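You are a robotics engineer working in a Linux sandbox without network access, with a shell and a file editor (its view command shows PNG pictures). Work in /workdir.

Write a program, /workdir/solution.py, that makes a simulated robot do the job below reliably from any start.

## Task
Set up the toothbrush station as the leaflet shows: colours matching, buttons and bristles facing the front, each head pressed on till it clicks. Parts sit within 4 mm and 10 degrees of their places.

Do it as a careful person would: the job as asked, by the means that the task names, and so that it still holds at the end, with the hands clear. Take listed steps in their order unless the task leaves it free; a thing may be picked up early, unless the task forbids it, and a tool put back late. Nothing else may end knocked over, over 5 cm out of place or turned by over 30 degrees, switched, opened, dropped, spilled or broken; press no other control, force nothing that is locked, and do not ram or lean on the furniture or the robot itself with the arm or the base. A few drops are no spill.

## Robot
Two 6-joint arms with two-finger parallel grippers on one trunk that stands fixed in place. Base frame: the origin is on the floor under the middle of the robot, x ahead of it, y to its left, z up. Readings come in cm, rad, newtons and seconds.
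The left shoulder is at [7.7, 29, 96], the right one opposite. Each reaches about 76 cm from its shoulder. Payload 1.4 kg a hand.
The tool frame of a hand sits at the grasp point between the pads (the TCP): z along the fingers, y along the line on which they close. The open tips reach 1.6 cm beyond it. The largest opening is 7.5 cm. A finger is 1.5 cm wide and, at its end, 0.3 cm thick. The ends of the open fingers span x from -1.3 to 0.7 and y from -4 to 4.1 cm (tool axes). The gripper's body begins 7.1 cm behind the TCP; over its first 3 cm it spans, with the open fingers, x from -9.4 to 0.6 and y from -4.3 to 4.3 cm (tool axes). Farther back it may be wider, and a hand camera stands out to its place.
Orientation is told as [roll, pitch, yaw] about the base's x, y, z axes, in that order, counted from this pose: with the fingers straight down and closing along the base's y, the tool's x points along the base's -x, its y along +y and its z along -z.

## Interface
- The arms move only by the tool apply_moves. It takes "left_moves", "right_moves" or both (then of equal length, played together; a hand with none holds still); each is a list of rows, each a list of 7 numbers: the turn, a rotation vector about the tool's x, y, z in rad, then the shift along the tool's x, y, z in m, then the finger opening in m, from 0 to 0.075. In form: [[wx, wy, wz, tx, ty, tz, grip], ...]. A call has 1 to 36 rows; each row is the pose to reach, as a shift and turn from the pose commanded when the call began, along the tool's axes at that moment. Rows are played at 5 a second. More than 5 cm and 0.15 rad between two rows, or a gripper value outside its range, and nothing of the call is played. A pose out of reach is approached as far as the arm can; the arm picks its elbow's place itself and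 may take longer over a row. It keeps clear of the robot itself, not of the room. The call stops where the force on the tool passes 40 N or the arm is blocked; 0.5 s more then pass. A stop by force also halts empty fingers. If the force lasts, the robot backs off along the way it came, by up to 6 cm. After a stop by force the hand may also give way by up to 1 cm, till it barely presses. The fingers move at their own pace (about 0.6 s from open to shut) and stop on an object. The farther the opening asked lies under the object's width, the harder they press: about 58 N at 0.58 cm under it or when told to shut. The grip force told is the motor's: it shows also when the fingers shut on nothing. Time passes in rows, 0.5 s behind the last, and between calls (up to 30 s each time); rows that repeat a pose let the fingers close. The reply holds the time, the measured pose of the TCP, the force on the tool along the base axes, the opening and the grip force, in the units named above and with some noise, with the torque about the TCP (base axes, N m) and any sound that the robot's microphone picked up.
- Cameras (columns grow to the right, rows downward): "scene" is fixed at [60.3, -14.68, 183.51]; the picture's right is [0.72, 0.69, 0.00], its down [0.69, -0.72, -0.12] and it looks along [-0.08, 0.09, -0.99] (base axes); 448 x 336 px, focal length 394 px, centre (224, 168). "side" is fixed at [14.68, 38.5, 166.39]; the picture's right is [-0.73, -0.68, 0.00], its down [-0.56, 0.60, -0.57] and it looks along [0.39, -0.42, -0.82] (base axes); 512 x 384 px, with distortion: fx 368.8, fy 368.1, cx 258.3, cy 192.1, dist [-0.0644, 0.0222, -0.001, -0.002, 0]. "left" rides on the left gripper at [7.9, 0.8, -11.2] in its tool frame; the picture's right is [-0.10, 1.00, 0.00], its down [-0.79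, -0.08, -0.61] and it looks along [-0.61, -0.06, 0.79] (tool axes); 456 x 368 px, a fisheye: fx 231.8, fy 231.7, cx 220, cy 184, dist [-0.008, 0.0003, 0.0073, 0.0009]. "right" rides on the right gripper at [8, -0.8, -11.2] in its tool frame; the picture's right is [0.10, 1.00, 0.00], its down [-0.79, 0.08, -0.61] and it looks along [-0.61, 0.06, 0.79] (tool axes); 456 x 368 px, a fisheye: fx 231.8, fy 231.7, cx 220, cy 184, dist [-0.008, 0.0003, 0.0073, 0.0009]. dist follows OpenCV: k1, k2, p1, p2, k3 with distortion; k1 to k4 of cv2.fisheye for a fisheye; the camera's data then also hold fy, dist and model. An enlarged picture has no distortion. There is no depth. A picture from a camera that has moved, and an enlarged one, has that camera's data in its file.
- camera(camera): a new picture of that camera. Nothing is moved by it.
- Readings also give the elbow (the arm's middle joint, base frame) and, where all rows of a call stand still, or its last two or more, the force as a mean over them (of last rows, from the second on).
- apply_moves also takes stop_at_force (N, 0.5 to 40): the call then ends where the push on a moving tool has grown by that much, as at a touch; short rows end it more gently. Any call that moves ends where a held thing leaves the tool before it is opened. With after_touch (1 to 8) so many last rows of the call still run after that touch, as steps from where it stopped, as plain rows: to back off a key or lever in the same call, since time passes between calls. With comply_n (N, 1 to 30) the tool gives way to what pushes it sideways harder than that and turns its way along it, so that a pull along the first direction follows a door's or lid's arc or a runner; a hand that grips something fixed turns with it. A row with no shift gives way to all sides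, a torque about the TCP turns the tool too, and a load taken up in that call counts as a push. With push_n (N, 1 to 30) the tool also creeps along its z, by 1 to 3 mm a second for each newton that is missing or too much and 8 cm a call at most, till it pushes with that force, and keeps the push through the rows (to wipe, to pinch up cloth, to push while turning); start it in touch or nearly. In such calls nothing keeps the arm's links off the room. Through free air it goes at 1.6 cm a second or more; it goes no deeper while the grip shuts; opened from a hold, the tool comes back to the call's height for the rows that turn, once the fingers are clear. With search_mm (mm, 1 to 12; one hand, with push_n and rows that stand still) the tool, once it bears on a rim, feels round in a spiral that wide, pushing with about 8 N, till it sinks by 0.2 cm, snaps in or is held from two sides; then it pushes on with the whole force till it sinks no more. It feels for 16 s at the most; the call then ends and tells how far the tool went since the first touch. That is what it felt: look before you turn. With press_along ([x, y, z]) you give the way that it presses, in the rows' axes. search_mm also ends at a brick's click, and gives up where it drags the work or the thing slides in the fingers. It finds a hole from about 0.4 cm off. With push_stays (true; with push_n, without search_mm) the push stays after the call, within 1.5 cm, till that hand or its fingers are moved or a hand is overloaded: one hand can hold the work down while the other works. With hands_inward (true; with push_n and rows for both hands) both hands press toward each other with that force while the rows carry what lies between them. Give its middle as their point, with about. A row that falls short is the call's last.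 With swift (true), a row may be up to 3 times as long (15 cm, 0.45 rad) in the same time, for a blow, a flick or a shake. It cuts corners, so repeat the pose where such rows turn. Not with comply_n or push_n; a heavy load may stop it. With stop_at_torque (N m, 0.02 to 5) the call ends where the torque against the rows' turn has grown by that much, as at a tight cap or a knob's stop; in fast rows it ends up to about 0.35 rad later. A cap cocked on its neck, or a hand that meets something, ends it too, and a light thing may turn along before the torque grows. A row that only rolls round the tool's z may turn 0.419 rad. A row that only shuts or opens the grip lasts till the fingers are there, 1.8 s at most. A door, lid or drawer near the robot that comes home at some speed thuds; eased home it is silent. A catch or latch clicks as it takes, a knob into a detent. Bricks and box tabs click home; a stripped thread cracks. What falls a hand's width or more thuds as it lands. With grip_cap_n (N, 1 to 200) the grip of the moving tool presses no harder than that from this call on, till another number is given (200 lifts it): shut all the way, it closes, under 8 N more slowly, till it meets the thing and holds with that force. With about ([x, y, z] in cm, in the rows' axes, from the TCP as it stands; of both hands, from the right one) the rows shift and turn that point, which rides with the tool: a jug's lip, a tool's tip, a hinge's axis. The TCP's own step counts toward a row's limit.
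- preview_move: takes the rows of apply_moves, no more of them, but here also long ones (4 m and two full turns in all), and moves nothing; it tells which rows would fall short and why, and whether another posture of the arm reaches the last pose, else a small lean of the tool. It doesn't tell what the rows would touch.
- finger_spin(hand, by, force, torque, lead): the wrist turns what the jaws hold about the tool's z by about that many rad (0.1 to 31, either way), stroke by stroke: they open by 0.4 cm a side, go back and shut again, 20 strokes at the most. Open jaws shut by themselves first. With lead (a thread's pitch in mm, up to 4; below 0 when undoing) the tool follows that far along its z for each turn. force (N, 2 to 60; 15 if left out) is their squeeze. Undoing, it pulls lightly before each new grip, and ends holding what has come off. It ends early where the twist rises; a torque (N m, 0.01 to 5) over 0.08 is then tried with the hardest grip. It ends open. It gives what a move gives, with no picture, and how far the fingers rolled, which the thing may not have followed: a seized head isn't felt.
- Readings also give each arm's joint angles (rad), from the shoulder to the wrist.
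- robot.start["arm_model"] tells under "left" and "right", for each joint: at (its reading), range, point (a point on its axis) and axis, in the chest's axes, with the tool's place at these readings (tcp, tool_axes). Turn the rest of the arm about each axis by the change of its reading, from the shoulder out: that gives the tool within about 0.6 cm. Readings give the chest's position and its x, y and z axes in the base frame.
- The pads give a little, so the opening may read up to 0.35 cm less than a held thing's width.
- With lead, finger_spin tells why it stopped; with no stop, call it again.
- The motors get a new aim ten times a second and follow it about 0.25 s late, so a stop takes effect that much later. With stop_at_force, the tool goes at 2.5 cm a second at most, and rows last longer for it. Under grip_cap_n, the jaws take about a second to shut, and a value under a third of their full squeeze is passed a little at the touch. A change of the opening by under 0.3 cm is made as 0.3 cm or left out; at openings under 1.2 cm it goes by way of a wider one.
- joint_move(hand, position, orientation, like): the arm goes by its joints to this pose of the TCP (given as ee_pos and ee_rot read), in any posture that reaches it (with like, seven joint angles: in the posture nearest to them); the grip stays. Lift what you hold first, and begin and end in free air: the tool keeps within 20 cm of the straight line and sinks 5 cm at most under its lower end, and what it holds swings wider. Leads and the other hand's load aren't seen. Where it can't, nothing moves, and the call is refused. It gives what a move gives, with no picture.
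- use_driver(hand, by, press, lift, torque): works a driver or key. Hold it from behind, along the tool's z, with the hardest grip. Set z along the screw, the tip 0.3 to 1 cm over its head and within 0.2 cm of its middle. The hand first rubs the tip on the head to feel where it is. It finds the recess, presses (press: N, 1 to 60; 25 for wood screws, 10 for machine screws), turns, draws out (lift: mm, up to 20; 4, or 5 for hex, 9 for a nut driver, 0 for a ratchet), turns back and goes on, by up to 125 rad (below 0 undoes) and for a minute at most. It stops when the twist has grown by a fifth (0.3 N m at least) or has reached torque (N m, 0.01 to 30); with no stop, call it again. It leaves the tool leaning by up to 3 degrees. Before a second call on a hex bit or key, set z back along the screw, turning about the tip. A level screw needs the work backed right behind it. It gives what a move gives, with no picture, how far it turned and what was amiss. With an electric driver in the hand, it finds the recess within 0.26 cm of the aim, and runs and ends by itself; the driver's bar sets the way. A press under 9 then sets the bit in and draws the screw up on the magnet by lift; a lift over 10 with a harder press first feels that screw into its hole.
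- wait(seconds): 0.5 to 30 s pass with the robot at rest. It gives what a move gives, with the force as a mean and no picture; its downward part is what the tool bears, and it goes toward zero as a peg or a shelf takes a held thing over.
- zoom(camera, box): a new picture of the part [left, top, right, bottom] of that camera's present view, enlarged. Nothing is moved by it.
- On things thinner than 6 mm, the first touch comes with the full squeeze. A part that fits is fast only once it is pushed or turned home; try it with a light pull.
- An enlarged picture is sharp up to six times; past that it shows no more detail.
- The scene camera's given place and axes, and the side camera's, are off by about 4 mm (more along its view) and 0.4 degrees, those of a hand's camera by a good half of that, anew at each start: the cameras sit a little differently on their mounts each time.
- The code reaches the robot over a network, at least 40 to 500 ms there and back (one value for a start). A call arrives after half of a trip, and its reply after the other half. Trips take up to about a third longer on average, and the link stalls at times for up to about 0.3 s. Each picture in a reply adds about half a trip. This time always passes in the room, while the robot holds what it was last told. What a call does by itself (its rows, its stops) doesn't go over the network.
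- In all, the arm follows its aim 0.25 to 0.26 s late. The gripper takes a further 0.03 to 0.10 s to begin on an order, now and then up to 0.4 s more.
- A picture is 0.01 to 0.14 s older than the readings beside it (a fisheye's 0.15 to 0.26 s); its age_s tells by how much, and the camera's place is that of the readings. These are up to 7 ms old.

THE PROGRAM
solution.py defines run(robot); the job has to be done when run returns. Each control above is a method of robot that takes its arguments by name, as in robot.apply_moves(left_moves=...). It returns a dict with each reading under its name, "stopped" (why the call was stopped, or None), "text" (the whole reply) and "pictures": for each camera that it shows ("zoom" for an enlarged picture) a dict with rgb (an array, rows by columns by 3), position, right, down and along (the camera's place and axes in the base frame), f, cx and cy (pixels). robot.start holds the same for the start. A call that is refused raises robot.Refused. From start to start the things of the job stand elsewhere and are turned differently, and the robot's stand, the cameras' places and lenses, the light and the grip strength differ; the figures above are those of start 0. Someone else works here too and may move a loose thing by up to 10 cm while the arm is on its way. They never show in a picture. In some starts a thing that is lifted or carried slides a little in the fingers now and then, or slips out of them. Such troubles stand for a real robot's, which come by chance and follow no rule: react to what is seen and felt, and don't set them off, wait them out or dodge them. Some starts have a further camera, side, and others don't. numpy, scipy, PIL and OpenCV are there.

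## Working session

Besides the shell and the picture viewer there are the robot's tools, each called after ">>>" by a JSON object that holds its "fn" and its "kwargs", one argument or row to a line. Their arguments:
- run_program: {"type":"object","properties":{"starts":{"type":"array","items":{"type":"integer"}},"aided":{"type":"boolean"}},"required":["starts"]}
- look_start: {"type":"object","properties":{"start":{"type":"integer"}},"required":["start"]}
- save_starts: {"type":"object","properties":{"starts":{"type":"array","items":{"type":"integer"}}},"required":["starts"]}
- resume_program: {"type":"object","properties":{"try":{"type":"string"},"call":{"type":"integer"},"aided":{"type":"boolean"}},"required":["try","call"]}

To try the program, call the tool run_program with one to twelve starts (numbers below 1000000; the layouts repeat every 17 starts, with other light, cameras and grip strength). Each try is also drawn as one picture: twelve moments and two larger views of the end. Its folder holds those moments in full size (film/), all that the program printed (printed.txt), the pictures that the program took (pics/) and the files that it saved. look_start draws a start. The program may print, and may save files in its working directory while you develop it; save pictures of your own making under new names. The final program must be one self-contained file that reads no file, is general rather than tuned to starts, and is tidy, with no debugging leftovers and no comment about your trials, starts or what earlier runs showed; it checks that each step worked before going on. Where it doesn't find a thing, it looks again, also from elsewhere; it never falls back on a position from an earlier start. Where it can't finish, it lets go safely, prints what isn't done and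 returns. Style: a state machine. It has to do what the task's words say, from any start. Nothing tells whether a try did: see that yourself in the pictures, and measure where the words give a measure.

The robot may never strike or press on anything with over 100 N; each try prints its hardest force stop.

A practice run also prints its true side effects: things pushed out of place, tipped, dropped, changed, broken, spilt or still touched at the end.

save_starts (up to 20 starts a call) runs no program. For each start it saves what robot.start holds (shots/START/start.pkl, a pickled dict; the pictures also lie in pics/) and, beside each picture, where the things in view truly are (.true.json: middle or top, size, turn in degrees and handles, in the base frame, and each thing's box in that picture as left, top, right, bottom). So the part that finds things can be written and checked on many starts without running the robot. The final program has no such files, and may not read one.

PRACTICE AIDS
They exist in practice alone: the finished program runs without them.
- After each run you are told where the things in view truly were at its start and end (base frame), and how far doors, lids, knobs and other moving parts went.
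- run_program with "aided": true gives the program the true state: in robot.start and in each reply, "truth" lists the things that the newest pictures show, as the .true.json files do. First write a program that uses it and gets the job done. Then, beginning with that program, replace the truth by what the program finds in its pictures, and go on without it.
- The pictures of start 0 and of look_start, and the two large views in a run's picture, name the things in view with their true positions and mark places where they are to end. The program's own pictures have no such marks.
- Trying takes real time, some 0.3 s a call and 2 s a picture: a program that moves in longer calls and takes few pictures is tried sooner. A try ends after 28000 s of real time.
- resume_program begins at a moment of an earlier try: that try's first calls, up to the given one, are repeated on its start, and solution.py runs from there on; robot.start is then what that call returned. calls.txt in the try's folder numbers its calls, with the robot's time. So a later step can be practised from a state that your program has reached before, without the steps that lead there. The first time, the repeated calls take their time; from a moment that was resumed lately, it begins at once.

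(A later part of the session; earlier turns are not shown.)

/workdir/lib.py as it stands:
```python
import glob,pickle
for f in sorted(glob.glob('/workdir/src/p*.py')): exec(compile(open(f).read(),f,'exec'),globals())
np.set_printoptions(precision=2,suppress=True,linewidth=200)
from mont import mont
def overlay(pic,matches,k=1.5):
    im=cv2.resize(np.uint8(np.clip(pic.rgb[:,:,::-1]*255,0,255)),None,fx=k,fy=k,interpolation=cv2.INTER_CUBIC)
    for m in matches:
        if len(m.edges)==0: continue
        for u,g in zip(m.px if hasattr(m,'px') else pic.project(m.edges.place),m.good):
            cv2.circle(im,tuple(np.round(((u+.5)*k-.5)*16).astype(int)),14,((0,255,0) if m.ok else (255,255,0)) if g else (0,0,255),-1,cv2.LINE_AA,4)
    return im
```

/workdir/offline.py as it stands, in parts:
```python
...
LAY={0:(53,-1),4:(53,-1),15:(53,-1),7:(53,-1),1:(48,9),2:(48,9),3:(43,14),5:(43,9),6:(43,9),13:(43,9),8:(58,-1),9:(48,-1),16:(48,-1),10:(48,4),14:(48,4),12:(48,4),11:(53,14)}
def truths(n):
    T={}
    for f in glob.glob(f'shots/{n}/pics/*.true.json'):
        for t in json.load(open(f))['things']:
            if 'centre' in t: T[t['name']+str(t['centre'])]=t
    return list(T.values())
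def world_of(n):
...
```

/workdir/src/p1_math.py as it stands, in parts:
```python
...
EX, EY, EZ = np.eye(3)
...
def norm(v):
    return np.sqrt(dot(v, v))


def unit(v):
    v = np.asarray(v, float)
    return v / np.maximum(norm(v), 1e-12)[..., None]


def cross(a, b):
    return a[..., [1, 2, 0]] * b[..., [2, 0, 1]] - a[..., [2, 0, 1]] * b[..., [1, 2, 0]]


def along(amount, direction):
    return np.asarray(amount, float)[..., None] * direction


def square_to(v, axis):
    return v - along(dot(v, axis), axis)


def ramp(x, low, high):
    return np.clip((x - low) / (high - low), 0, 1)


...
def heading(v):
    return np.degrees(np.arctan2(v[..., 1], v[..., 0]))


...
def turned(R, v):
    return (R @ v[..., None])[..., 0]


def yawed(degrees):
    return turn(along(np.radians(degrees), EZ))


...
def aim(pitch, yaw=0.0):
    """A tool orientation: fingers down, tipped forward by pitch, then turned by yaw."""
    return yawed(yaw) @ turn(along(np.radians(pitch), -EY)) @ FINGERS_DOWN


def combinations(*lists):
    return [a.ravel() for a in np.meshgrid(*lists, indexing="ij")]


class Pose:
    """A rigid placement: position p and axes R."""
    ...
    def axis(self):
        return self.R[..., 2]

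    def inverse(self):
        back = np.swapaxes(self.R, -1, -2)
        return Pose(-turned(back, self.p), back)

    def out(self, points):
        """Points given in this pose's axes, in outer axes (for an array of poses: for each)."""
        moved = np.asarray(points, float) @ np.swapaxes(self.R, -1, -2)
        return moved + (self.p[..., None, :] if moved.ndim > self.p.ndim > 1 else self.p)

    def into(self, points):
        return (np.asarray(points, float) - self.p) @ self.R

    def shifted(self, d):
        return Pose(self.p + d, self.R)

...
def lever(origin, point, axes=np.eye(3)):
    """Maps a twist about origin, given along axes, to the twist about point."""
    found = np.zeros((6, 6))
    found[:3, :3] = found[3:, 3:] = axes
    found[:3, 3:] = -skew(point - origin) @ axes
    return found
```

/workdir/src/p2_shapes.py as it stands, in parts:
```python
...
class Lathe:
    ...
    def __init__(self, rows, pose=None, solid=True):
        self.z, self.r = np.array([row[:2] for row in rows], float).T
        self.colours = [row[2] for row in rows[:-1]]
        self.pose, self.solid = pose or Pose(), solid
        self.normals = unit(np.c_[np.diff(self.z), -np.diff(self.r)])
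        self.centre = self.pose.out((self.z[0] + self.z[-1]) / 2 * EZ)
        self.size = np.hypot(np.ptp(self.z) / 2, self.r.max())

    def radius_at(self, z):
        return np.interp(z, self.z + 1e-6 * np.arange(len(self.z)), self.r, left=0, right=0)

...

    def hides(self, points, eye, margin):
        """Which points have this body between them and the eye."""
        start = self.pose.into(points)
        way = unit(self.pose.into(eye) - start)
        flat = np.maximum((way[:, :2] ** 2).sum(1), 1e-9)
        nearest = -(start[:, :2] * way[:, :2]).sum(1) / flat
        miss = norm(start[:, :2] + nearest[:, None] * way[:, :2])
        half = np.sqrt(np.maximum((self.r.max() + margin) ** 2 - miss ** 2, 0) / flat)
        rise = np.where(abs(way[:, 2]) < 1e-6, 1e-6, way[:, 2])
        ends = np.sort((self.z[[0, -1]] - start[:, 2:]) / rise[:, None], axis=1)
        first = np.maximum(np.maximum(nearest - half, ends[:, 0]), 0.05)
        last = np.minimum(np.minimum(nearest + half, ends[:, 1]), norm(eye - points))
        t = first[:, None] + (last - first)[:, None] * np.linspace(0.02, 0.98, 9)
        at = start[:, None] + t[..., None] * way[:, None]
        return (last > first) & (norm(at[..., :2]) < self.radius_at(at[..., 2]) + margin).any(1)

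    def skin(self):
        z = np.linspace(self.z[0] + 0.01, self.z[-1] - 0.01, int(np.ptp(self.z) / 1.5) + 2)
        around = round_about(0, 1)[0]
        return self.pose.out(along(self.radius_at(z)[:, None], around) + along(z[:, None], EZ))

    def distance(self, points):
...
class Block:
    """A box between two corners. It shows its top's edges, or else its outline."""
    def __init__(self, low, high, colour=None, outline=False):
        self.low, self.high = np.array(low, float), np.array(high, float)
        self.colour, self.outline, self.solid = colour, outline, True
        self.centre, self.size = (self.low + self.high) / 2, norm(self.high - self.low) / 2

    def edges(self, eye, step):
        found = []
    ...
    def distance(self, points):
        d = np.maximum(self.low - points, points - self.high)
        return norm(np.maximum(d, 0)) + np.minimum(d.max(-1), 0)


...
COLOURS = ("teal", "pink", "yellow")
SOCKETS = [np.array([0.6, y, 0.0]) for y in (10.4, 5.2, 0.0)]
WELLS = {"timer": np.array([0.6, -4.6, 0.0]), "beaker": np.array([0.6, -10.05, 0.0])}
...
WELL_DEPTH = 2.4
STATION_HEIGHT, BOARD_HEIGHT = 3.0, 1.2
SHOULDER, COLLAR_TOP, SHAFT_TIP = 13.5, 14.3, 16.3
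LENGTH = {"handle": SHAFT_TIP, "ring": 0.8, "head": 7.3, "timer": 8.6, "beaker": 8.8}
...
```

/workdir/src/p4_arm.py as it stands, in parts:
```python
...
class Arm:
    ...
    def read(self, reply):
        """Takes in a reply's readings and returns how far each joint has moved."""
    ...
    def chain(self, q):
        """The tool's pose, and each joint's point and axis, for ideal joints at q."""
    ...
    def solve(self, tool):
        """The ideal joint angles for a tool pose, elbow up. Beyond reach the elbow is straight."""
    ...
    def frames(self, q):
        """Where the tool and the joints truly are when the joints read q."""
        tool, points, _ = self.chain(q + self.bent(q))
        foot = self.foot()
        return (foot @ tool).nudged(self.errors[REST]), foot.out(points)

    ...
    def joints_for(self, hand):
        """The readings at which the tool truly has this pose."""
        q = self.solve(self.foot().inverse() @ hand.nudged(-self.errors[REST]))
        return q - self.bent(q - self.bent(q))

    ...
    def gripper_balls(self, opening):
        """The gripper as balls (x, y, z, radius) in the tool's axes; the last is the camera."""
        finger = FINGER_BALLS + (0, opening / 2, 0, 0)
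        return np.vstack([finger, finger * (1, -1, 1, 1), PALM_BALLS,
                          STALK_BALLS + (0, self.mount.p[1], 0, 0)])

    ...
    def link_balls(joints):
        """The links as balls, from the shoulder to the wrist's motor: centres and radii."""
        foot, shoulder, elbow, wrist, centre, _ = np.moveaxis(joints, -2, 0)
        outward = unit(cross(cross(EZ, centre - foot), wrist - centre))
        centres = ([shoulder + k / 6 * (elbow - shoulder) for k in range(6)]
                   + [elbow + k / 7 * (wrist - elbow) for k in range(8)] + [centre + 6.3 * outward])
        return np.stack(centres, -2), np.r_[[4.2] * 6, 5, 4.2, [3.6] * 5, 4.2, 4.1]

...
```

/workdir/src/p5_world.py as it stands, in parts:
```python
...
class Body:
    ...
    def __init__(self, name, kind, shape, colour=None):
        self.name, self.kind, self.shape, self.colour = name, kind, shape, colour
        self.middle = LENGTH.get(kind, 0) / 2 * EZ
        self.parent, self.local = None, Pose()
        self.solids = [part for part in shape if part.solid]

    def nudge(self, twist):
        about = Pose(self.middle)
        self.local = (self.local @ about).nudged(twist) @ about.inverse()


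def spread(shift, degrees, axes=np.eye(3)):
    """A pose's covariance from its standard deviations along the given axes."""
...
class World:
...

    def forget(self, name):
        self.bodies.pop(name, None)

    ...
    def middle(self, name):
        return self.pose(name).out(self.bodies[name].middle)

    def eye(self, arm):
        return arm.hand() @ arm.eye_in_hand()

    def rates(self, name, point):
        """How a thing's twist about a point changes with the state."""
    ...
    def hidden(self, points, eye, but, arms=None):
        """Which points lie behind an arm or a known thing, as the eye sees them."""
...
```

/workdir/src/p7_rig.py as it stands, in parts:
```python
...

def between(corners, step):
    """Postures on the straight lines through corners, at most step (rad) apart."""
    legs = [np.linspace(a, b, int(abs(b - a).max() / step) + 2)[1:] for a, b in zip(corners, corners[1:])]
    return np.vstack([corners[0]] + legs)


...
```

```bash
cd /workdir && cat > src/p6_plan.py <<'E'

# ------------------------------------------------------------------ planning

ROBOT_BODY = Block([-60, -50, 0], [17, 50, 93])
SIDE_ROOM = 56.0
FAR = 3.0

# For each kind of part: the heights on its axis where it may be held, the best of them, how far
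# beyond the TCP its axis then lies, its width, and by how much the fingers open to take it.
HOLDS = {"handle": ((4.3, 5.4, 6.5, 7.5, 8.7, 9.9), 7.0, 0.5, 2.6, 2.0),
         "ring": ((0.45,), 0.45, 0.7, 2.1, 2.0),
         "head": ((1.5, 2.0, 2.4), 1.8, 0.6, 1.44, 2.2),
         "timer": ((2.5, 4.3, 6.0, 7.4), 6.5, 0.6, 2.2, 2.0),
         "beaker": ((3.0, 4.4, 5.8, 7.0), 5.8, 0.0, 5.6, 1.9)}
PITCHES = np.arange(-150, 151, 5)
YAWS = np.arange(-180, 180, 10)
BACK_OFF = 4.5
RELEASE = 1.2
LIFT = 3.2


def shape_distance(body, points):
    return np.min([part.distance(points) for part in body.solids], 0)


class Grasps:
    """The ways to hold a part: poses of the hand in the part's axes, by hold and by yaw."""

    def __init__(self, body, arm):
        heights, best, depth, self.width, spare = HOLDS[body.kind]
        self.opening = self.width + spare
        height, pitch, yaw = combinations(heights, PITCHES, YAWS)
        R = aim(pitch, yaw)
        self.hands = Pose(along(height, EZ) - depth * R[..., 2], R)
        self.cost = (0.15 * (height - best)) ** 2 + ramp(abs(pitch), 55, 150) + 0.1 * (pitch < 0)
        shut, wide = arm.gripper_balls(self.width), arm.gripper_balls(self.width + RELEASE)
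        shut[FINGERS.stop:, 3] += 0.6
        for balls, back in ((shut, 0), (wide, 1), (wide, 2)):
            live = np.flatnonzero(np.isfinite(self.cost))
            points = self.hands[live].out(balls[:, :3] - back * EZ)
            self.cost[live[(shape_distance(body, points) - balls[:, 3]).min(1) < -0.03]] = np.inf


class Planner:
    """Finds postures and paths that keep the arms clear of everything known."""

    def __init__(self, world):
        self.world, self.grasps = world, {}
        self.rng = np.random.default_rng(0)

    def other(self, arm):
        return self.world.arms["right" if arm.side == "left" else "left"]

    def load(self, arm):
        return next((b for b in self.world.bodies.values() if b.parent == arm.side), None)

    def room_gaps(self, centres, radii, skip=()):
        """How far each ball is from the table and the things on it, up to FAR."""
        world = self.world
        gaps = np.minimum(centres[..., 2] - world.pose("table").p[2], SIDE_ROOM - abs(centres[..., 1]))
        gaps, radii = np.minimum(gaps - radii, FAR), np.broadcast_to(radii, gaps.shape)
        for body in world.bodies.values():
            if body.name in skip or body.parent in world.arms or not body.solids:
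                continue
            pose = world.pose(body.name)
            low, high = (corner + FAR * k for corner, k in zip(body.bounds(pose), (-1, 1)))
            close = np.nonzero((centres[..., 2] - radii < high[2]) & (centres[..., 1] - radii < high[1])
                               & (centres[..., 1] + radii > low[1]) & (centres[..., 0] + radii > low[0]))
            points, sizes, found = pose.into(centres[close]), radii[close], gaps[close]
            for part in body.solids if len(points) else ():
                near = np.flatnonzero(norm(points - part.centre) < part.size + sizes + found)
                found[near] = np.minimum(found[near], part.distance(points[near]) - sizes[near])
            gaps[close] = found
        return gaps

    def room(self, arm, q, opening, skip=(), passing=False):
        """For each posture: the room that the arm has, as a share of what it should have.
        On the way it should have more, and its load and the other arm count as well."""
        hands, joints = arm.frames(q)
        balls, (links, link_radii) = arm.gripper_balls(opening), arm.link_balls(joints)
        if passing and self.load(arm):
            skin = self.load(arm).local.out(self.load(arm).skin)
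            balls = np.vstack([np.c_[skin, np.zeros(len(skin))], balls])
        centres = np.concatenate([links[:, 7:], hands.out(balls[:, :3])], 1)
        radii = np.r_[link_radii[7:], balls[:, 3]]
        wish = np.interp(radii, (0.15, 1.0, 4.0), (1.5, 1.8, 2.8) if passing else (0.5, 1.2, 2.5))
        gaps = np.minimum(self.room_gaps(centres, radii, skip), ROBOT_BODY.distance(centres) - radii)
        ends = np.stack([centres[:, -1], hands.p], 1)
        room = np.minimum((gaps / wish).min(1), norm(ends[:, :, None] - links[:, None, :13]).min((1, 2)) - 7)
        if passing:
            theirs, their_radii = self.other(arm).balls()
            mine, bulky = (radii > 1.3) | (radii < 0.2), (their_radii > 1.3) | (their_radii < 0.2)
            apart = norm(centres[:, mine, None] - theirs[bulky]) - radii[mine, None] - their_radii[bulky]
            room = np.minimum(room, apart.min((1, 2)) / 4 - 0.25)
        return room

    # ---- paths

    def route(self, arm, goal, opening):
        """The corners of a clear path in joint space from where the arm is to a posture."""
        ends = np.array([arm.q, goal])
        first, last = self.room(arm, ends, opening, passing=True)
        if last < 0:
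            return None
        for corners in self.detours(arm, ends):
            path = between(corners, 0.03)
            tools = arm.chain(path)[0]
            way = np.r_[0, np.cumsum(norm(np.diff(tools.p, axis=0)))]
            least = np.minimum(first + 0.06 * way, last + 0.06 * (way[-1] - way)) - 0.08
            if (self.room(arm, path, opening, passing=True) > np.minimum(least, 0.9)).all():
                return corners[1:]
        return None

    def detours(self, arm, ends):
        """Paths between two postures: the straight one, then ones by ever wider ways round."""
        yield ends
        hands = arm.frames(ends)[0]
        for size in (3, 5, 8, 12, 18, 25):
            rises = [size * EZ, size * (EZ - 0.6 * EX), size * (0.7 * EZ - 0.7 * hands.axis)]
            rises += list(size * (0.6 * EZ + 0.6 * self.rng.normal(size=(8, 2, 3))))
            for rise in rises:
                vias = arm.joints_for(hands.shifted(rise))
                vias = vias[arm.leeway(vias) > 0]
                for chosen in [vias[k:k + 1] for k in range(len(vias))] + [vias] * (len(vias) == 2):
                    yield np.vstack([ends[0], chosen, ends[1]])
        for _ in range(60):
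            vias = ends + self.rng.normal(size=(2, 6)) * 0.25 - (0, 0.35, 0, 0, 0, 0)
            if arm.leeway(vias).min() > 0:
                yield np.vstack([ends[0], vias, ends[1]])

    # ---- views

    def vantages(self, arm, points, distance, cost_of_way, but=None):
        """Postures from which the arm's camera sees these points, the best first.
        cost_of_way judges the direction in which the camera looks at them."""
        target = points.mean(0)
        pitch, yaw, aside, scale = combinations(np.arange(-10, 101, 11), np.arange(-96, 97, 12),
                                                (-0.45, 0, 0.45), (0.8, 1, 1.3, 1.7))
        R = aim(pitch, yaw)
        way = turned(R, unit(np.c_[0 * aside - 0.25, aside, 0 * aside + 0.97]))
        eyes = target - along(distance * scale, way)
        q = arm.joints_for(Pose(eyes - R @ arm.mount.p, R))
        cost = (cost_of_way(way) + abs(np.log(scale)) + 0.4 * abs(aside) + 0.08 * norm(q - arm.q)
                + np.where(arm.leeway(q) > 0.08, 0, np.inf))
        order = np.argsort(cost)[:np.isfinite(cost).sum()]
        for batch in np.split(order, range(60, len(order), 60)) if len(order) else ():
            for i in batch[self.room(arm, q[batch], arm.grip, passing=True) > 1]:
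                if self.world.hidden(points, eyes[i], but, [self.other(arm)]).mean() < 0.25:
                    yield q[i]

    # ---- grasps

    def stance_cost(self, arm, body, hands, opening, lift=LIFT):
        """What it costs to take or leave a part with the hand at each of these poses: to go
        between there and above it with the part, and between there and behind it without."""
        width = HOLDS[body.kind][3]
        stations = [(0 * EZ, 0, opening), (lift * EZ, 0, width), (0 * EZ, BACK_OFF, opening),
                    (0 * EZ, BACK_OFF / 3, opening), (lift / 2 * EZ, 0, width)]
        cost = 3 * hands.R[:, 2, 1] ** 2 + np.where(hands.axis[:, 2] > 0.2, np.inf, 0)
        cost[(arm.leeway(arm.solve(hands)) < -0.1) | (abs(hands.R[:, 2, 1]) > 0.6)] = np.inf
        postures = np.zeros((len(stations), len(cost), 6))
        for k, (rise, back, _) in enumerate(stations):
            live = np.flatnonzero(np.isfinite(cost))
            postures[k, live] = arm.joints_for(hands[live].shifted(rise - back * hands.axis[live]))
            leeway = arm.leeway(postures[k, live])
            cost[live] += np.where(leeway > 0.04, 0.3 * ramp(leeway, 0.5, 0) ** 2, np.inf)
        for k, (_, _, apart) in enumerate(stations):
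            live = np.flatnonzero(np.isfinite(cost))
            room = self.room(arm, postures[k, live], apart, [body.name]) if len(live) else live
            cost[live] += np.where(room > 0.25, ramp(room, 1.1, 0) ** 2, np.inf)
        return cost

    def ways_to_hold(self, body, arm):
        if (body.kind, arm.side) not in self.grasps:
            self.grasps[body.kind, arm.side] = Grasps(body, arm)
        return self.grasps[body.kind, arm.side]

    def grasp_costs(self, arm, body, pose, taking, lift=LIFT):
        """The cost of each way to hold a part at this pose, by hold and by yaw."""
        grasps = self.ways_to_hold(body, arm)
        cost, live = grasps.cost / 2, np.flatnonzero(np.isfinite(grasps.cost))
        cost[live] += self.stance_cost(arm, body, pose @ grasps.hands[live],
                                       grasps.opening if taking else grasps.width + RELEASE, lift)
        return cost.reshape(-1, len(YAWS))

    def staging_costs(self, arm, body, stages, costs, taking):
        """For each of some poses of a part: the cheapest way to hold it there, with its cost."""
        grasps, costs = self.ways_to_hold(body, arm), costs.ravel()
        R = stages.R[0] @ grasps.hands.R
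        costs = costs + 3 * R[:, 2, 1] ** 2 + np.where(R[:, 2, 2] > -0.3, np.inf, 0)
        jumbled = costs + self.rng.uniform(0, 0.7, len(costs))
        best = np.argsort(jumbled)[:min(14, np.isfinite(costs).sum())]
        found = np.full((len(stages.p), len(best) + 1), np.inf)
        if len(best) and len(stages.p):
            stage, way = combinations(range(len(stages.p)), best)
            found[:, :-1] = (costs[way] + self.stance_cost(
                arm, body, stages[stage] @ grasps.hands[way],
                grasps.opening if taking else grasps.width + RELEASE)).reshape(len(found), -1)
        return found.min(1), np.r_[best, 0][found.argmin(1)]

    def stages(self, body, attitude, spots, count):
        """Free poses for a part in this attitude, turned any way, on some of these spots."""
        poses = Pose(spots[self.rng.integers(len(spots), size=4 * count)],
                     yawed(self.rng.uniform(0, 360, 4 * count)) @ attitude)
        lowest = (body.skin @ attitude[2]).min()
        poses = poses.shifted(-square_to(poses.R @ body.middle, EZ) - lowest * EZ)
        skin = poses.out(body.skin)
        floor, skin[..., 2] = skin[..., 2].min(1), np.maximum(skin[..., 2], skin[..., 2].min(1)[:, None] + 1)
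        board = self.world.pose("board")
        inside = (abs(board.into(skin)[..., :2]) < np.array(BOARD_HALF) - 0.7).all((1, 2))
        free = self.room_gaps(skin, 0, [body.name]).min(1) > 0.95
        return poses[np.flatnonzero(free & (inside | (floor < board.p[2] - 0.5)))[:count]]

    def transfer(self, body, goal, turn_cost, spots, lift=LIFT):
        """The next move that brings a part toward a goal: an arm, the hand's pose in the part's
        axes, and where to put it down on the way (None: at the goal). turn_cost says what it
        costs, by YAWS, to leave it turned at the goal. None if there is no such move."""
        arms, pose = list(self.world.arms.values()), self.world.pose(body.name)
        take = [self.grasp_costs(arm, body, pose, True) for arm in arms]
        leave = [self.grasp_costs(arm, body, goal, False, lift) for arm in arms]
        leave = [np.min([np.roll(costs, -yaw // 10, 1) + extra for yaw, extra in zip(YAWS, turn_cost)], 0)
                 for costs in leave]
        options = [((a + b).min(), arm, (a + b).argmin(), None) for arm, a, b in zip(arms, take, leave)]
        if min(option[0] for option in options) > 2.5:
            for arm, costs in zip(arms, take):
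                options += self.staged_options(arm, body, costs, leave, spots)
        cost, arm, way, stage = min(options, key=lambda option: option[0])
        return (arm, self.ways_to_hold(body, arm).hands[way], stage) if cost < np.inf else None

    def staged_options(self, arm, body, take, leave, spots):
        """Moves that put a part down, standing or lying, where a hand can take it to the goal."""
        if not np.isfinite(take.min()):
            return []
        side = self.ways_to_hold(body, arm).hands.R[take.argmin(), :, 1]
        up = cross(EZ, side) * np.sign(cross(EZ, side) @ self.world.pose(body.name).R[2] + 1e-6)
        attitudes = [np.eye(3)] * (body.kind != "handle")
        attitudes += [np.array([EZ, cross(up, EZ), up])] * (body.kind != "ring")
        options = []
        for attitude in attitudes:
            stages = self.stages(body, attitude, spots, 250)
            first, way = self.staging_costs(arm, body, stages, take, False)
            order = np.argsort(first)[:min(150, np.isfinite(first).sum())]
            for helper, costs in zip(self.world.arms.values(), leave) if len(order) else ():
                total = 1.5 + first[order] + self.staging_costs(helper, body, stages[order], costs, True)[0]
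                best = order[total.argmin()]
                options.append((total.min(), arm, way[best], stages[best]))
        return options
E
python3 - <<'E'
s=open('/workdir/src/p2_shapes.py').read()
s=s.replace("STATION_HEIGHT, BOARD_HEIGHT = 3.0, 1.2\n","STATION_HEIGHT, BOARD_HEIGHT, BOARD_HALF = 3.0, 1.2, (10, 39)\n")
s=s.replace('''        self.size = np.hypot(np.ptp(self.z) / 2, self.r.max())
''','''        self.size = np.hypot(np.ptp(self.z) / 2, self.r.max())
        self.corners = self.pose.out(np.transpose(combinations(
            *[(-self.r.max(), self.r.max())] * 2, self.z[[0, -1]])))
''').replace('''norm(self.high - self.low) / 2
''','''norm(self.high - self.low) / 2
        self.corners = np.transpose(combinations(*zip(low, high)))
''').replace('''along(z[:, None], EZ))''','''along(z[:, None], EZ)).reshape(-1, 3)''').replace('''    def hides(self, points, eye, margin):
        way = eye - points''','''    def skin(self):
        return self.corners

    def hides(self, points, eye, margin):
        way = eye - points''')
open('/workdir/src/p2_shapes.py','w').write(s)
s=open('/workdir/src/p5_world.py').read()
s=s.replace('''if part.solid]

''','''if part.solid]
        self.skin = np.vstack([np.zeros((0, 3))] + [part.skin() for part in self.solids])

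    def bounds(self, pose):
        corners = pose.out(np.vstack([part.corners for part in self.solids]))
        return corners.min(0), corners.max(0)

''',1)
s=s.replace('''    def forget(self''','''    def hand_over(self, name, parent):
        """Ties a thing to another parent, where it is and with all that is known about it."""
        body, point = self.bodies[name], self.middle(name)
        A = lever(point, point, self.pose(parent).R).T @ (self.rates(name, point) - self.rates(parent, point))
        body.parent, body.local = parent, self.pose(parent).inverse() @ self.pose(name)
        slot, shared = self.slots[name], A @ self.cov
        self.cov[slot], self.cov[:, slot] = shared, shared.T
        self.cov[slot, slot] = shared @ A.T

    def forget(self''')
open('/workdir/src/p5_world.py','w').write(s)
s=open('/workdir/src/p7_rig.py').read()
a=s.index("def between(")
open('/workdir/src/p7_rig.py','w').write(s[:a].rstrip()+'\n')
t=open('/workdir/src/p1_math.py').read().rstrip()+'\n\n\n'+s[a:]
open('/workdir/src/p1_math.py','w').write(t)
E
cat > a7.py <<'E'
from offline import *
import sys
for n in [int(a) for a in sys.argv[1:]]:
    W=world_of(n); P=Planner(W); St=W.pose('station'); B=W.pose('board'); print('layout',n,LAY[n],[b for b in W.bodies if b in('timer','beaker','leaflet')]); t0=time.time()
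    x,y=combinations(np.arange(-21,10,2.),np.arange(-38,39,2.)); spots=B.out(np.c_[x,y,np.where(x<-10,-1.2,0)])
    steps=[(c+' handle',St@Pose(s-2.5*EZ),3.5) for c,s in zip(COLOURS,SOCKETS)][::-1]+[(c+' ring',St@Pose(s+11*EZ),3.8) for c,s in zip(COLOURS,SOCKETS)]+[('head %d'%i,St@Pose(s+11.8*EZ),3) for i,s in enumerate(SOCKETS)]+[(k,St@Pose(WELLS[k]-2.5*EZ),3.5) for k in('timer','beaker')]
    for name,goal,lift in steps:
        if name not in W.bodies: continue
        b=W.bodies[name]; s='  %-14s'%name; t=time.time()
        tc={'handle':np.where(YAWS==0,0,6+abs(YAWS)*.05),'head':np.where(YAWS==0,0,np.inf)}.get(b.kind,0*YAWS)
        for leg in range(3):
            r=P.transfer(b,goal,tc,spots,lift)
            if r is None: s+=' NONE'; break
            a,G,stage=r; s+=' | %s s%.1f p%.0f y%.0f'%(a.side[0],G.out([0,0,HOLDS[b.kind][2]])[2],np.degrees(np.arctan2(-G.R[2,0],-G.R[2,2])),heading(G.R[:,1])-90)
            if stage is None: break
            s+=' -> %s ax %s'%(np.round(stage.out(b.middle)),np.round(stage.axis,1)); b.local=stage.shifted([0,0,-74])
        print(s,' %.1fs'%(time.time()-t)); b.local=goal.shifted([0,0,-74])
E
python3 a7.py 0 3 8 11 12
```

```text
layout 0 (53, -1) ['timer', 'beaker']
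  yellow handle  NONE  1.7s
  pink handle    NONE  0.8s
  teal handle    NONE  0.7s
  teal ring      | r s0.5 p55 y-40  0.3s
  pink ring      | r s0.5 p50 y-10  0.2s
  yellow ring    | r s0.5 p55 y0  0.2s
  head 0         | r s2.0 p55 y0  1.0s
  head 1         | r s2.4 p60 y-10  0.3s
  head 2         | r s2.0 p35 y-10  0.2s
  timer          | r s6.0 p45 y-50  1.0s
  beaker         | r s5.8 p20 y-80  1.2s
layout 3 (43, 14) ['timer', 'beaker', 'leaflet']
  yellow handle  | l s9.9 p80 y10  2.0s
  pink handle    | l s9.9 p75 y0  1.0s
  teal handle    | l s9.9 p80 y0  0.7s
  teal ring      | l s0.5 p10 y-30  0.5s
  pink ring      | l s0.5 p50 y-90  0.3s
  yellow ring    | l s0.5 p15 y-40  0.3s
  head 0         | l s2.0 p20 y-20  1.2s
  head 1         | l s2.0 p30 y0  0.4s
  head 2         | l s2.4 p50 y-10  0.4s
  timer          | l s6.0 p55 y-90  1.9s
  beaker         | l s5.8 p25 y-100  1.4s
layout 8 (58, -1) ['timer', 'beaker']
  yellow handle  NONE  2.0s
  pink handle    NONE  0.8s
  teal handle    NONE  0.9s
  teal ring      | r s0.5 p55 y-40  0.5s
  pink ring      | r s0.5 p50 y-10  0.2s
  yellow ring    | r s0.5 p55 y0  0.2s
  head 0         | r s2.0 p30 y10 -> [ 41. -17.  78.] ax [0. 0. 1.] | l s2.0 p35 y-10  2.7s
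  head 1         | r s2.0 p55 y0  0.4s
  head 2         | r s2.0 p45 y10  0.4s
  timer          | r s6.0 p45 y-60  1.4s
  beaker         | r s5.8 p40 y-30  0.8s
layout 11 (53, 14) ['timer', 'beaker']
  yellow handle  NONE  1.6s
  pink handle    NONE  0.7s
  teal handle    NONE  0.7s
  teal ring      | l s0.5 p55 y10  0.4s
  pink ring      | l s0.5 p50 y0  0.2s
  yellow ring    | l s0.5 p55 y0  0.3s
  head 0         | l s2.0 p45 y-10  1.4s
  head 1         | l s2.0 p60 y-20  0.4s
  head 2         | r s2.4 p25 y0 -> [46. -8. 79.] ax [0. 0. 1.] | l s2.0 p25 y0  1.1s
  timer          NONE  1.0s
  beaker         | l s5.8 p50 y-60  1.2s
layout 12 (48, 4) ['timer', 'beaker']
  yellow handle  | l s9.9 p85 y10  1.7s
  pink handle    | l s5.4 p75 y0  0.8s
  teal handle    | l s5.4 p75 y10  0.9s
  teal ring      | r s0.5 p55 y-40  0.4s
  pink ring      | r s0.5 p50 y0  0.2s
  yellow ring    | r s0.5 p55 y0  0.2s
  head 0         | l s2.0 p55 y-10  1.3s
  head 1         | r s2.0 p45 y10  0.6s
  head 2         | r s2.0 p35 y10  0.5s
  timer          NONE  1.1s
  beaker         | r s5.8 p130 y0 -> [ 29. -26.  77.] ax [0.2 1.  0. ] | r s5.8 p55 y0  1.7s
```

```bash
cd /workdir && python3 - <<'E'
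s=open('/workdir/src/p6_plan.py').read()
s=s.replace('''        height, pitch, yaw = combinations(heights, PITCHES, YAWS)
        R = aim(pitch, yaw)
        self.hands = Pose(along(height, EZ) - depth * R[..., 2], R)
        self.cost = (0.15 * (height - best)) ** 2 + ramp(abs(pitch), 55, 150) + 0.1 * (pitch < 0)
''','''        by_tips, height, pitch, yaw = combinations((0, 1), heights, PITCHES, YAWS)
        R = aim(pitch, yaw)
        corner = np.maximum(0.9 * np.cos(np.radians(pitch)), -0.7 * np.cos(np.radians(pitch)))
        overlap = min(0.8, self.width / 2 - 0.32)
        tip_depth = 1.6 + (corner - overlap) / np.maximum(abs(R[:, 2, 0]), 0.1)
        self.hands = Pose(along(height, EZ) - along(np.where(by_tips, tip_depth, depth), R[..., 2]), R)
        self.cost = ((0.15 * (height - best)) ** 2 + ramp(abs(pitch), 55, 150) + 0.1 * (pitch < 0)
                     + by_tips * np.where((abs(R[:, 2, 0]) > 0.7) & (self.width < 3), 0.4, 1e9))
        self.cost[self.cost > 1e6] = np.inf
''').replace('"handle": ((4.3, 5.4, 6.5, 7.5, 8.7, 9.9), 7.0, 0.5,','"handle": ((4.3, 5.4, 6.5, 7.5, 8.7, 9.9), 7.0, 0.3,').replace('6.5, 0.6, 2.2, 2.0)','6.5, 0.2, 2.2, 2.0)')
open('/workdir/src/p6_plan.py','w').write(s)
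E
python3 a7.py 0 3 8 11 12 4 2 7 1 6 | grep -v "ring\|head"
```

```text
layout 0 (53, -1) ['timer', 'beaker']
  yellow handle  NONE  3.2s
  pink handle    | l s5.4 p95 y0 -> [32. -1. 75.] ax [ 0.6 -0.8  0. ] | r s8.0 p55 y0  2.6s
  teal handle    | l s5.4 p95 y0 -> [ 32. -11.  75.] ax [ 0.7 -0.7  0. ] | r s7.0 p55 y0  2.0s
  timer          | r s6.0 p45 y-50  1.7s
  beaker         | r s5.8 p20 y-80  1.1s
layout 3 (43, 14) ['timer', 'beaker', 'leaflet']
  yellow handle  | l s5.7 p70 y20  2.6s
  pink handle    | l s10.1 p75 y20  0.9s
  teal handle    | l s5.5 p80 y0 -> [26. 28. 75.] ax [ 0.1 -1.   0. ] | l s8.0 p55 y0  2.1s
  timer          | r s6.0 p45 y-50  2.9s
  beaker         | l s5.8 p25 y-100  1.5s
layout 8 (58, -1) ['timer', 'beaker']
  yellow handle  NONE  2.5s
  pink handle    | l s5.3 p100 y0 -> [37. -1. 75.] ax [ 0.6 -0.8  0. ] | r s8.0 p55 y0  1.9s
  teal handle    | l s5.2 p105 y0 -> [37. 33. 75.] ax [0.2 1.  0. ] | l s6.9 p60 y0  1.8s
  timer          | r s6.0 p45 y-60  1.9s
  beaker         | r s5.8 p40 y-30  0.9s
layout 11 (53, 14) ['timer', 'beaker']
  yellow handle  NONE  2.4s
  pink handle    | l s5.4 p95 y0 -> [32.  4. 75.] ax [ 0.6 -0.8  0. ] | r s7.7 p75 y0  1.9s
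  teal handle    | l s5.2 p105 y0 -> [32. 22. 75.] ax [ 0.2 -1.   0. ] | l s8.0 p55 y0  1.7s
  timer          | l s5.1 p-45 y0  1.9s
  beaker         | l s5.8 p50 y-60  1.3s
layout 12 (48, 4) ['timer', 'beaker']
  yellow handle  | l s10.0 p85 y10  2.6s
  pink handle    | l s5.4 p75 y0  0.9s
  teal handle    | l s4.3 p90 y0 -> [29. 24. 75.] ax [ 0.1 -1.   0. ] | l s8.0 p55 y0  2.0s
  timer          | l s4.6 p70 y-180  1.9s
  beaker         | r s5.8 p130 y0 -> [31. -8. 77.] ax [-0.5  0.9  0. ] | r s5.8 p55 y0  2.5s
layout 4 (53, -1) ['timer', 'beaker']
  yellow handle  NONE  3.4s
  pink handle    | l s5.4 p95 y0 -> [32. -1. 75.] ax [ 0.6 -0.8  0. ] | r s8.0 p55 y0  3.3s
  teal handle    | l s5.4 p95 y0 -> [34. -5. 75.] ax [ 0.7 -0.7  0. ] | r s7.9 p60 y0  3.0s
  timer          | r s5.4 p130 y0 -> [36. 21. 75.] ax [0.5 0.9 0. ] | l s6.4 p65 y0  2.7s
  beaker         | r s5.8 p20 y-70  1.3s
layout 2 (48, 9) ['timer', 'beaker']
  yellow handle  | l s10.0 p85 y20  3.2s
  pink handle    | l s4.3 p90 y0 -> [29. 23. 75.] ax [ 0. -1.  0.] | l s8.0 p55 y0  2.5s
  teal handle    | l s5.4 p95 y0 -> [ 29. -15.  75.] ax [ 0.5 -0.8  0. ] | r s7.8 p70 y0  2.1s
  timer          NONE  2.1s
  beaker         | r s5.8 p20 y-70  1.4s
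layout 7 (53, -1) ['timer', 'beaker']
  yellow handle  NONE  2.9s
  pink handle    | l s5.4 p95 y0 -> [32. -1. 75.] ax [ 0.6 -0.8  0. ] | r s8.0 p55 y0  2.7s
  teal handle    | l s5.4 p95 y0 -> [ 32. -11.  75.] ax [ 0.7 -0.7  0. ] | r s7.0 p55 y0  2.7s
  timer          | r s6.0 p45 y-60  2.0s
  beaker         | r s5.8 p130 y0 -> [ 34. -21.  77.] ax [0.1 1.  0. ] | r s5.8 p55 y0  2.0s
layout 1 (48, 9) ['timer', 'beaker']
  yellow handle  | l s10.0 p85 y20  2.3s
  pink handle    | l s4.3 p90 y0 -> [29. 23. 75.] ax [ 0. -1.  0.] | l s8.0 p55 y0  2.0s
  teal handle    | l s5.4 p95 y0 -> [ 29. -11.  75.] ax [ 0.7 -0.7  0. ] | r s6.8 p70 y0  2.1s
  timer          | l s6.0 p55 y-100  2.3s
  beaker         | r s5.8 p125 y0 -> [29. 23. 77.] ax [0.1 1.  0. ] | l s5.8 p55 y0  1.8s
layout 6 (43, 9) ['timer', 'beaker']
  yellow handle  | l s5.7 p70 y10  2.5s
  pink handle    | l s4.3 p65 y0  0.9s
  teal handle    | l s10.1 p75 y20  0.8s
  timer          | r s6.0 p45 y-60  2.4s
  beaker         | r s5.8 p90 y0 -> [ 28. -21.  77.] ax [-0.2  1.   0. ] | r s5.8 p55 y0  2.7s
```

```bash
cd /workdir && cat > a8.py <<'E'
from offline import *
W=world_of(0); P=Planner(W); St=W.pose('station'); B=W.pose('board')
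x,y=combinations(np.arange(-21,10,2.),np.arange(-38,39,2.)); spots=B.out(np.c_[x,y,np.where(x<-10,-1.2,0)])
b=W.bodies['yellow handle']; a=W.arms['left']
def top(t,b,n=8):
    g=combinations((0,1),HOLDS[b.kind][0],PITCHES,YAWS); t=t.ravel(); return np.isfinite(t).sum(),[(*[float(x[i]) for x in g],round(float(t[i]),2)) for i in np.argsort(t)[:n]]
print(top(P.grasp_costs(a,b,W.pose(b.name),True),b,16))
W=world_of(2); P=Planner(W); b=W.bodies['timer']; print(W.pose('timer').p,[(t['centre'],t['yaw']) for t in truths(2) if 'leaf' in t['name']])
for a in W.arms.values(): print(top(P.grasp_costs(a,b,W.pose(b.name),True),b,16))
E
python3 a8.py
```

```text
(np.int64(248), [(0.0, 5.4, 90.0, 0.0, 0.24), (0.0, 5.4, 95.0, 0.0, 0.27), (0.0, 4.3, 90.0, 0.0, 0.28), (0.0, 5.4, 100.0, 0.0, 0.32), (0.0, 4.3, 95.0, 0.0, 0.32), (0.0, 5.4, 105.0, 0.0, 0.37), (0.0, 4.3, 100.0, 0.0, 0.37), (0.0, 5.4, 110.0, 0.0, 0.41), (0.0, 4.3, 105.0, 0.0, 0.42), (1.0, 5.4, 95.0, 0.0, 0.44), (1.0, 5.4, 90.0, 0.0, 0.44), (0.0, 5.4, 115.0, 0.0, 0.45), (0.0, 4.3, 85.0, 0.0, 0.46), (1.0, 5.4, 100.0, 0.0, 0.47), (0.0, 4.3, 110.0, 0.0, 0.47), (0.0, 5.4, 120.0, 0.0, 0.47)])
[58.3 -9.9 75.1] []
(np.int64(0), [(0.0, 2.5, -150.0, -180.0, inf), (0.0, 2.5, -150.0, -170.0, inf), (0.0, 2.5, -150.0, -160.0, inf), (0.0, 2.5, -150.0, -150.0, inf), (0.0, 2.5, -150.0, -140.0, inf), (0.0, 2.5, -150.0, -130.0, inf), (0.0, 2.5, -150.0, -120.0, inf), (0.0, 2.5, -150.0, -110.0, inf), (0.0, 2.5, -150.0, -100.0, inf), (0.0, 2.5, -150.0, -90.0, inf), (0.0, 2.5, -150.0, -80.0, inf), (0.0, 2.5, -150.0, -70.0, inf), (0.0, 2.5, -150.0, -60.0, inf), (0.0, 2.5, -150.0, -50.0, inf), (0.0, 2.5, -150.0, -40.0, inf), (0.0, 2.5, -150.0, -30.0, inf)])
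(np.int64(13), [(1.0, 6.0, 130.0, 0.0, 0.69), (1.0, 7.4, 130.0, 0.0, 0.7), (1.0, 4.3, 125.0, 0.0, 0.72), (1.0, 6.0, 125.0, 0.0, 0.73), (1.0, 4.3, 130.0, 0.0, 0.74), (1.0, 2.5, 120.0, 0.0, 0.82), (1.0, 4.3, 120.0, 0.0, 0.84), (1.0, 2.5, 125.0, 0.0, 0.85), (1.0, 2.5, 130.0, 0.0, 0.88), (1.0, 2.5, 115.0, 0.0, 1.08), (1.0, 7.4, 125.0, 0.0, 1.17), (1.0, 7.4, 135.0, 0.0, 1.19), (1.0, 2.5, 135.0, 0.0, 1.19), (1.0, 7.4, 150.0, 100.0, inf), (1.0, 7.4, 150.0, 110.0, inf), (1.0, 7.4, 150.0, 120.0, inf)])
```

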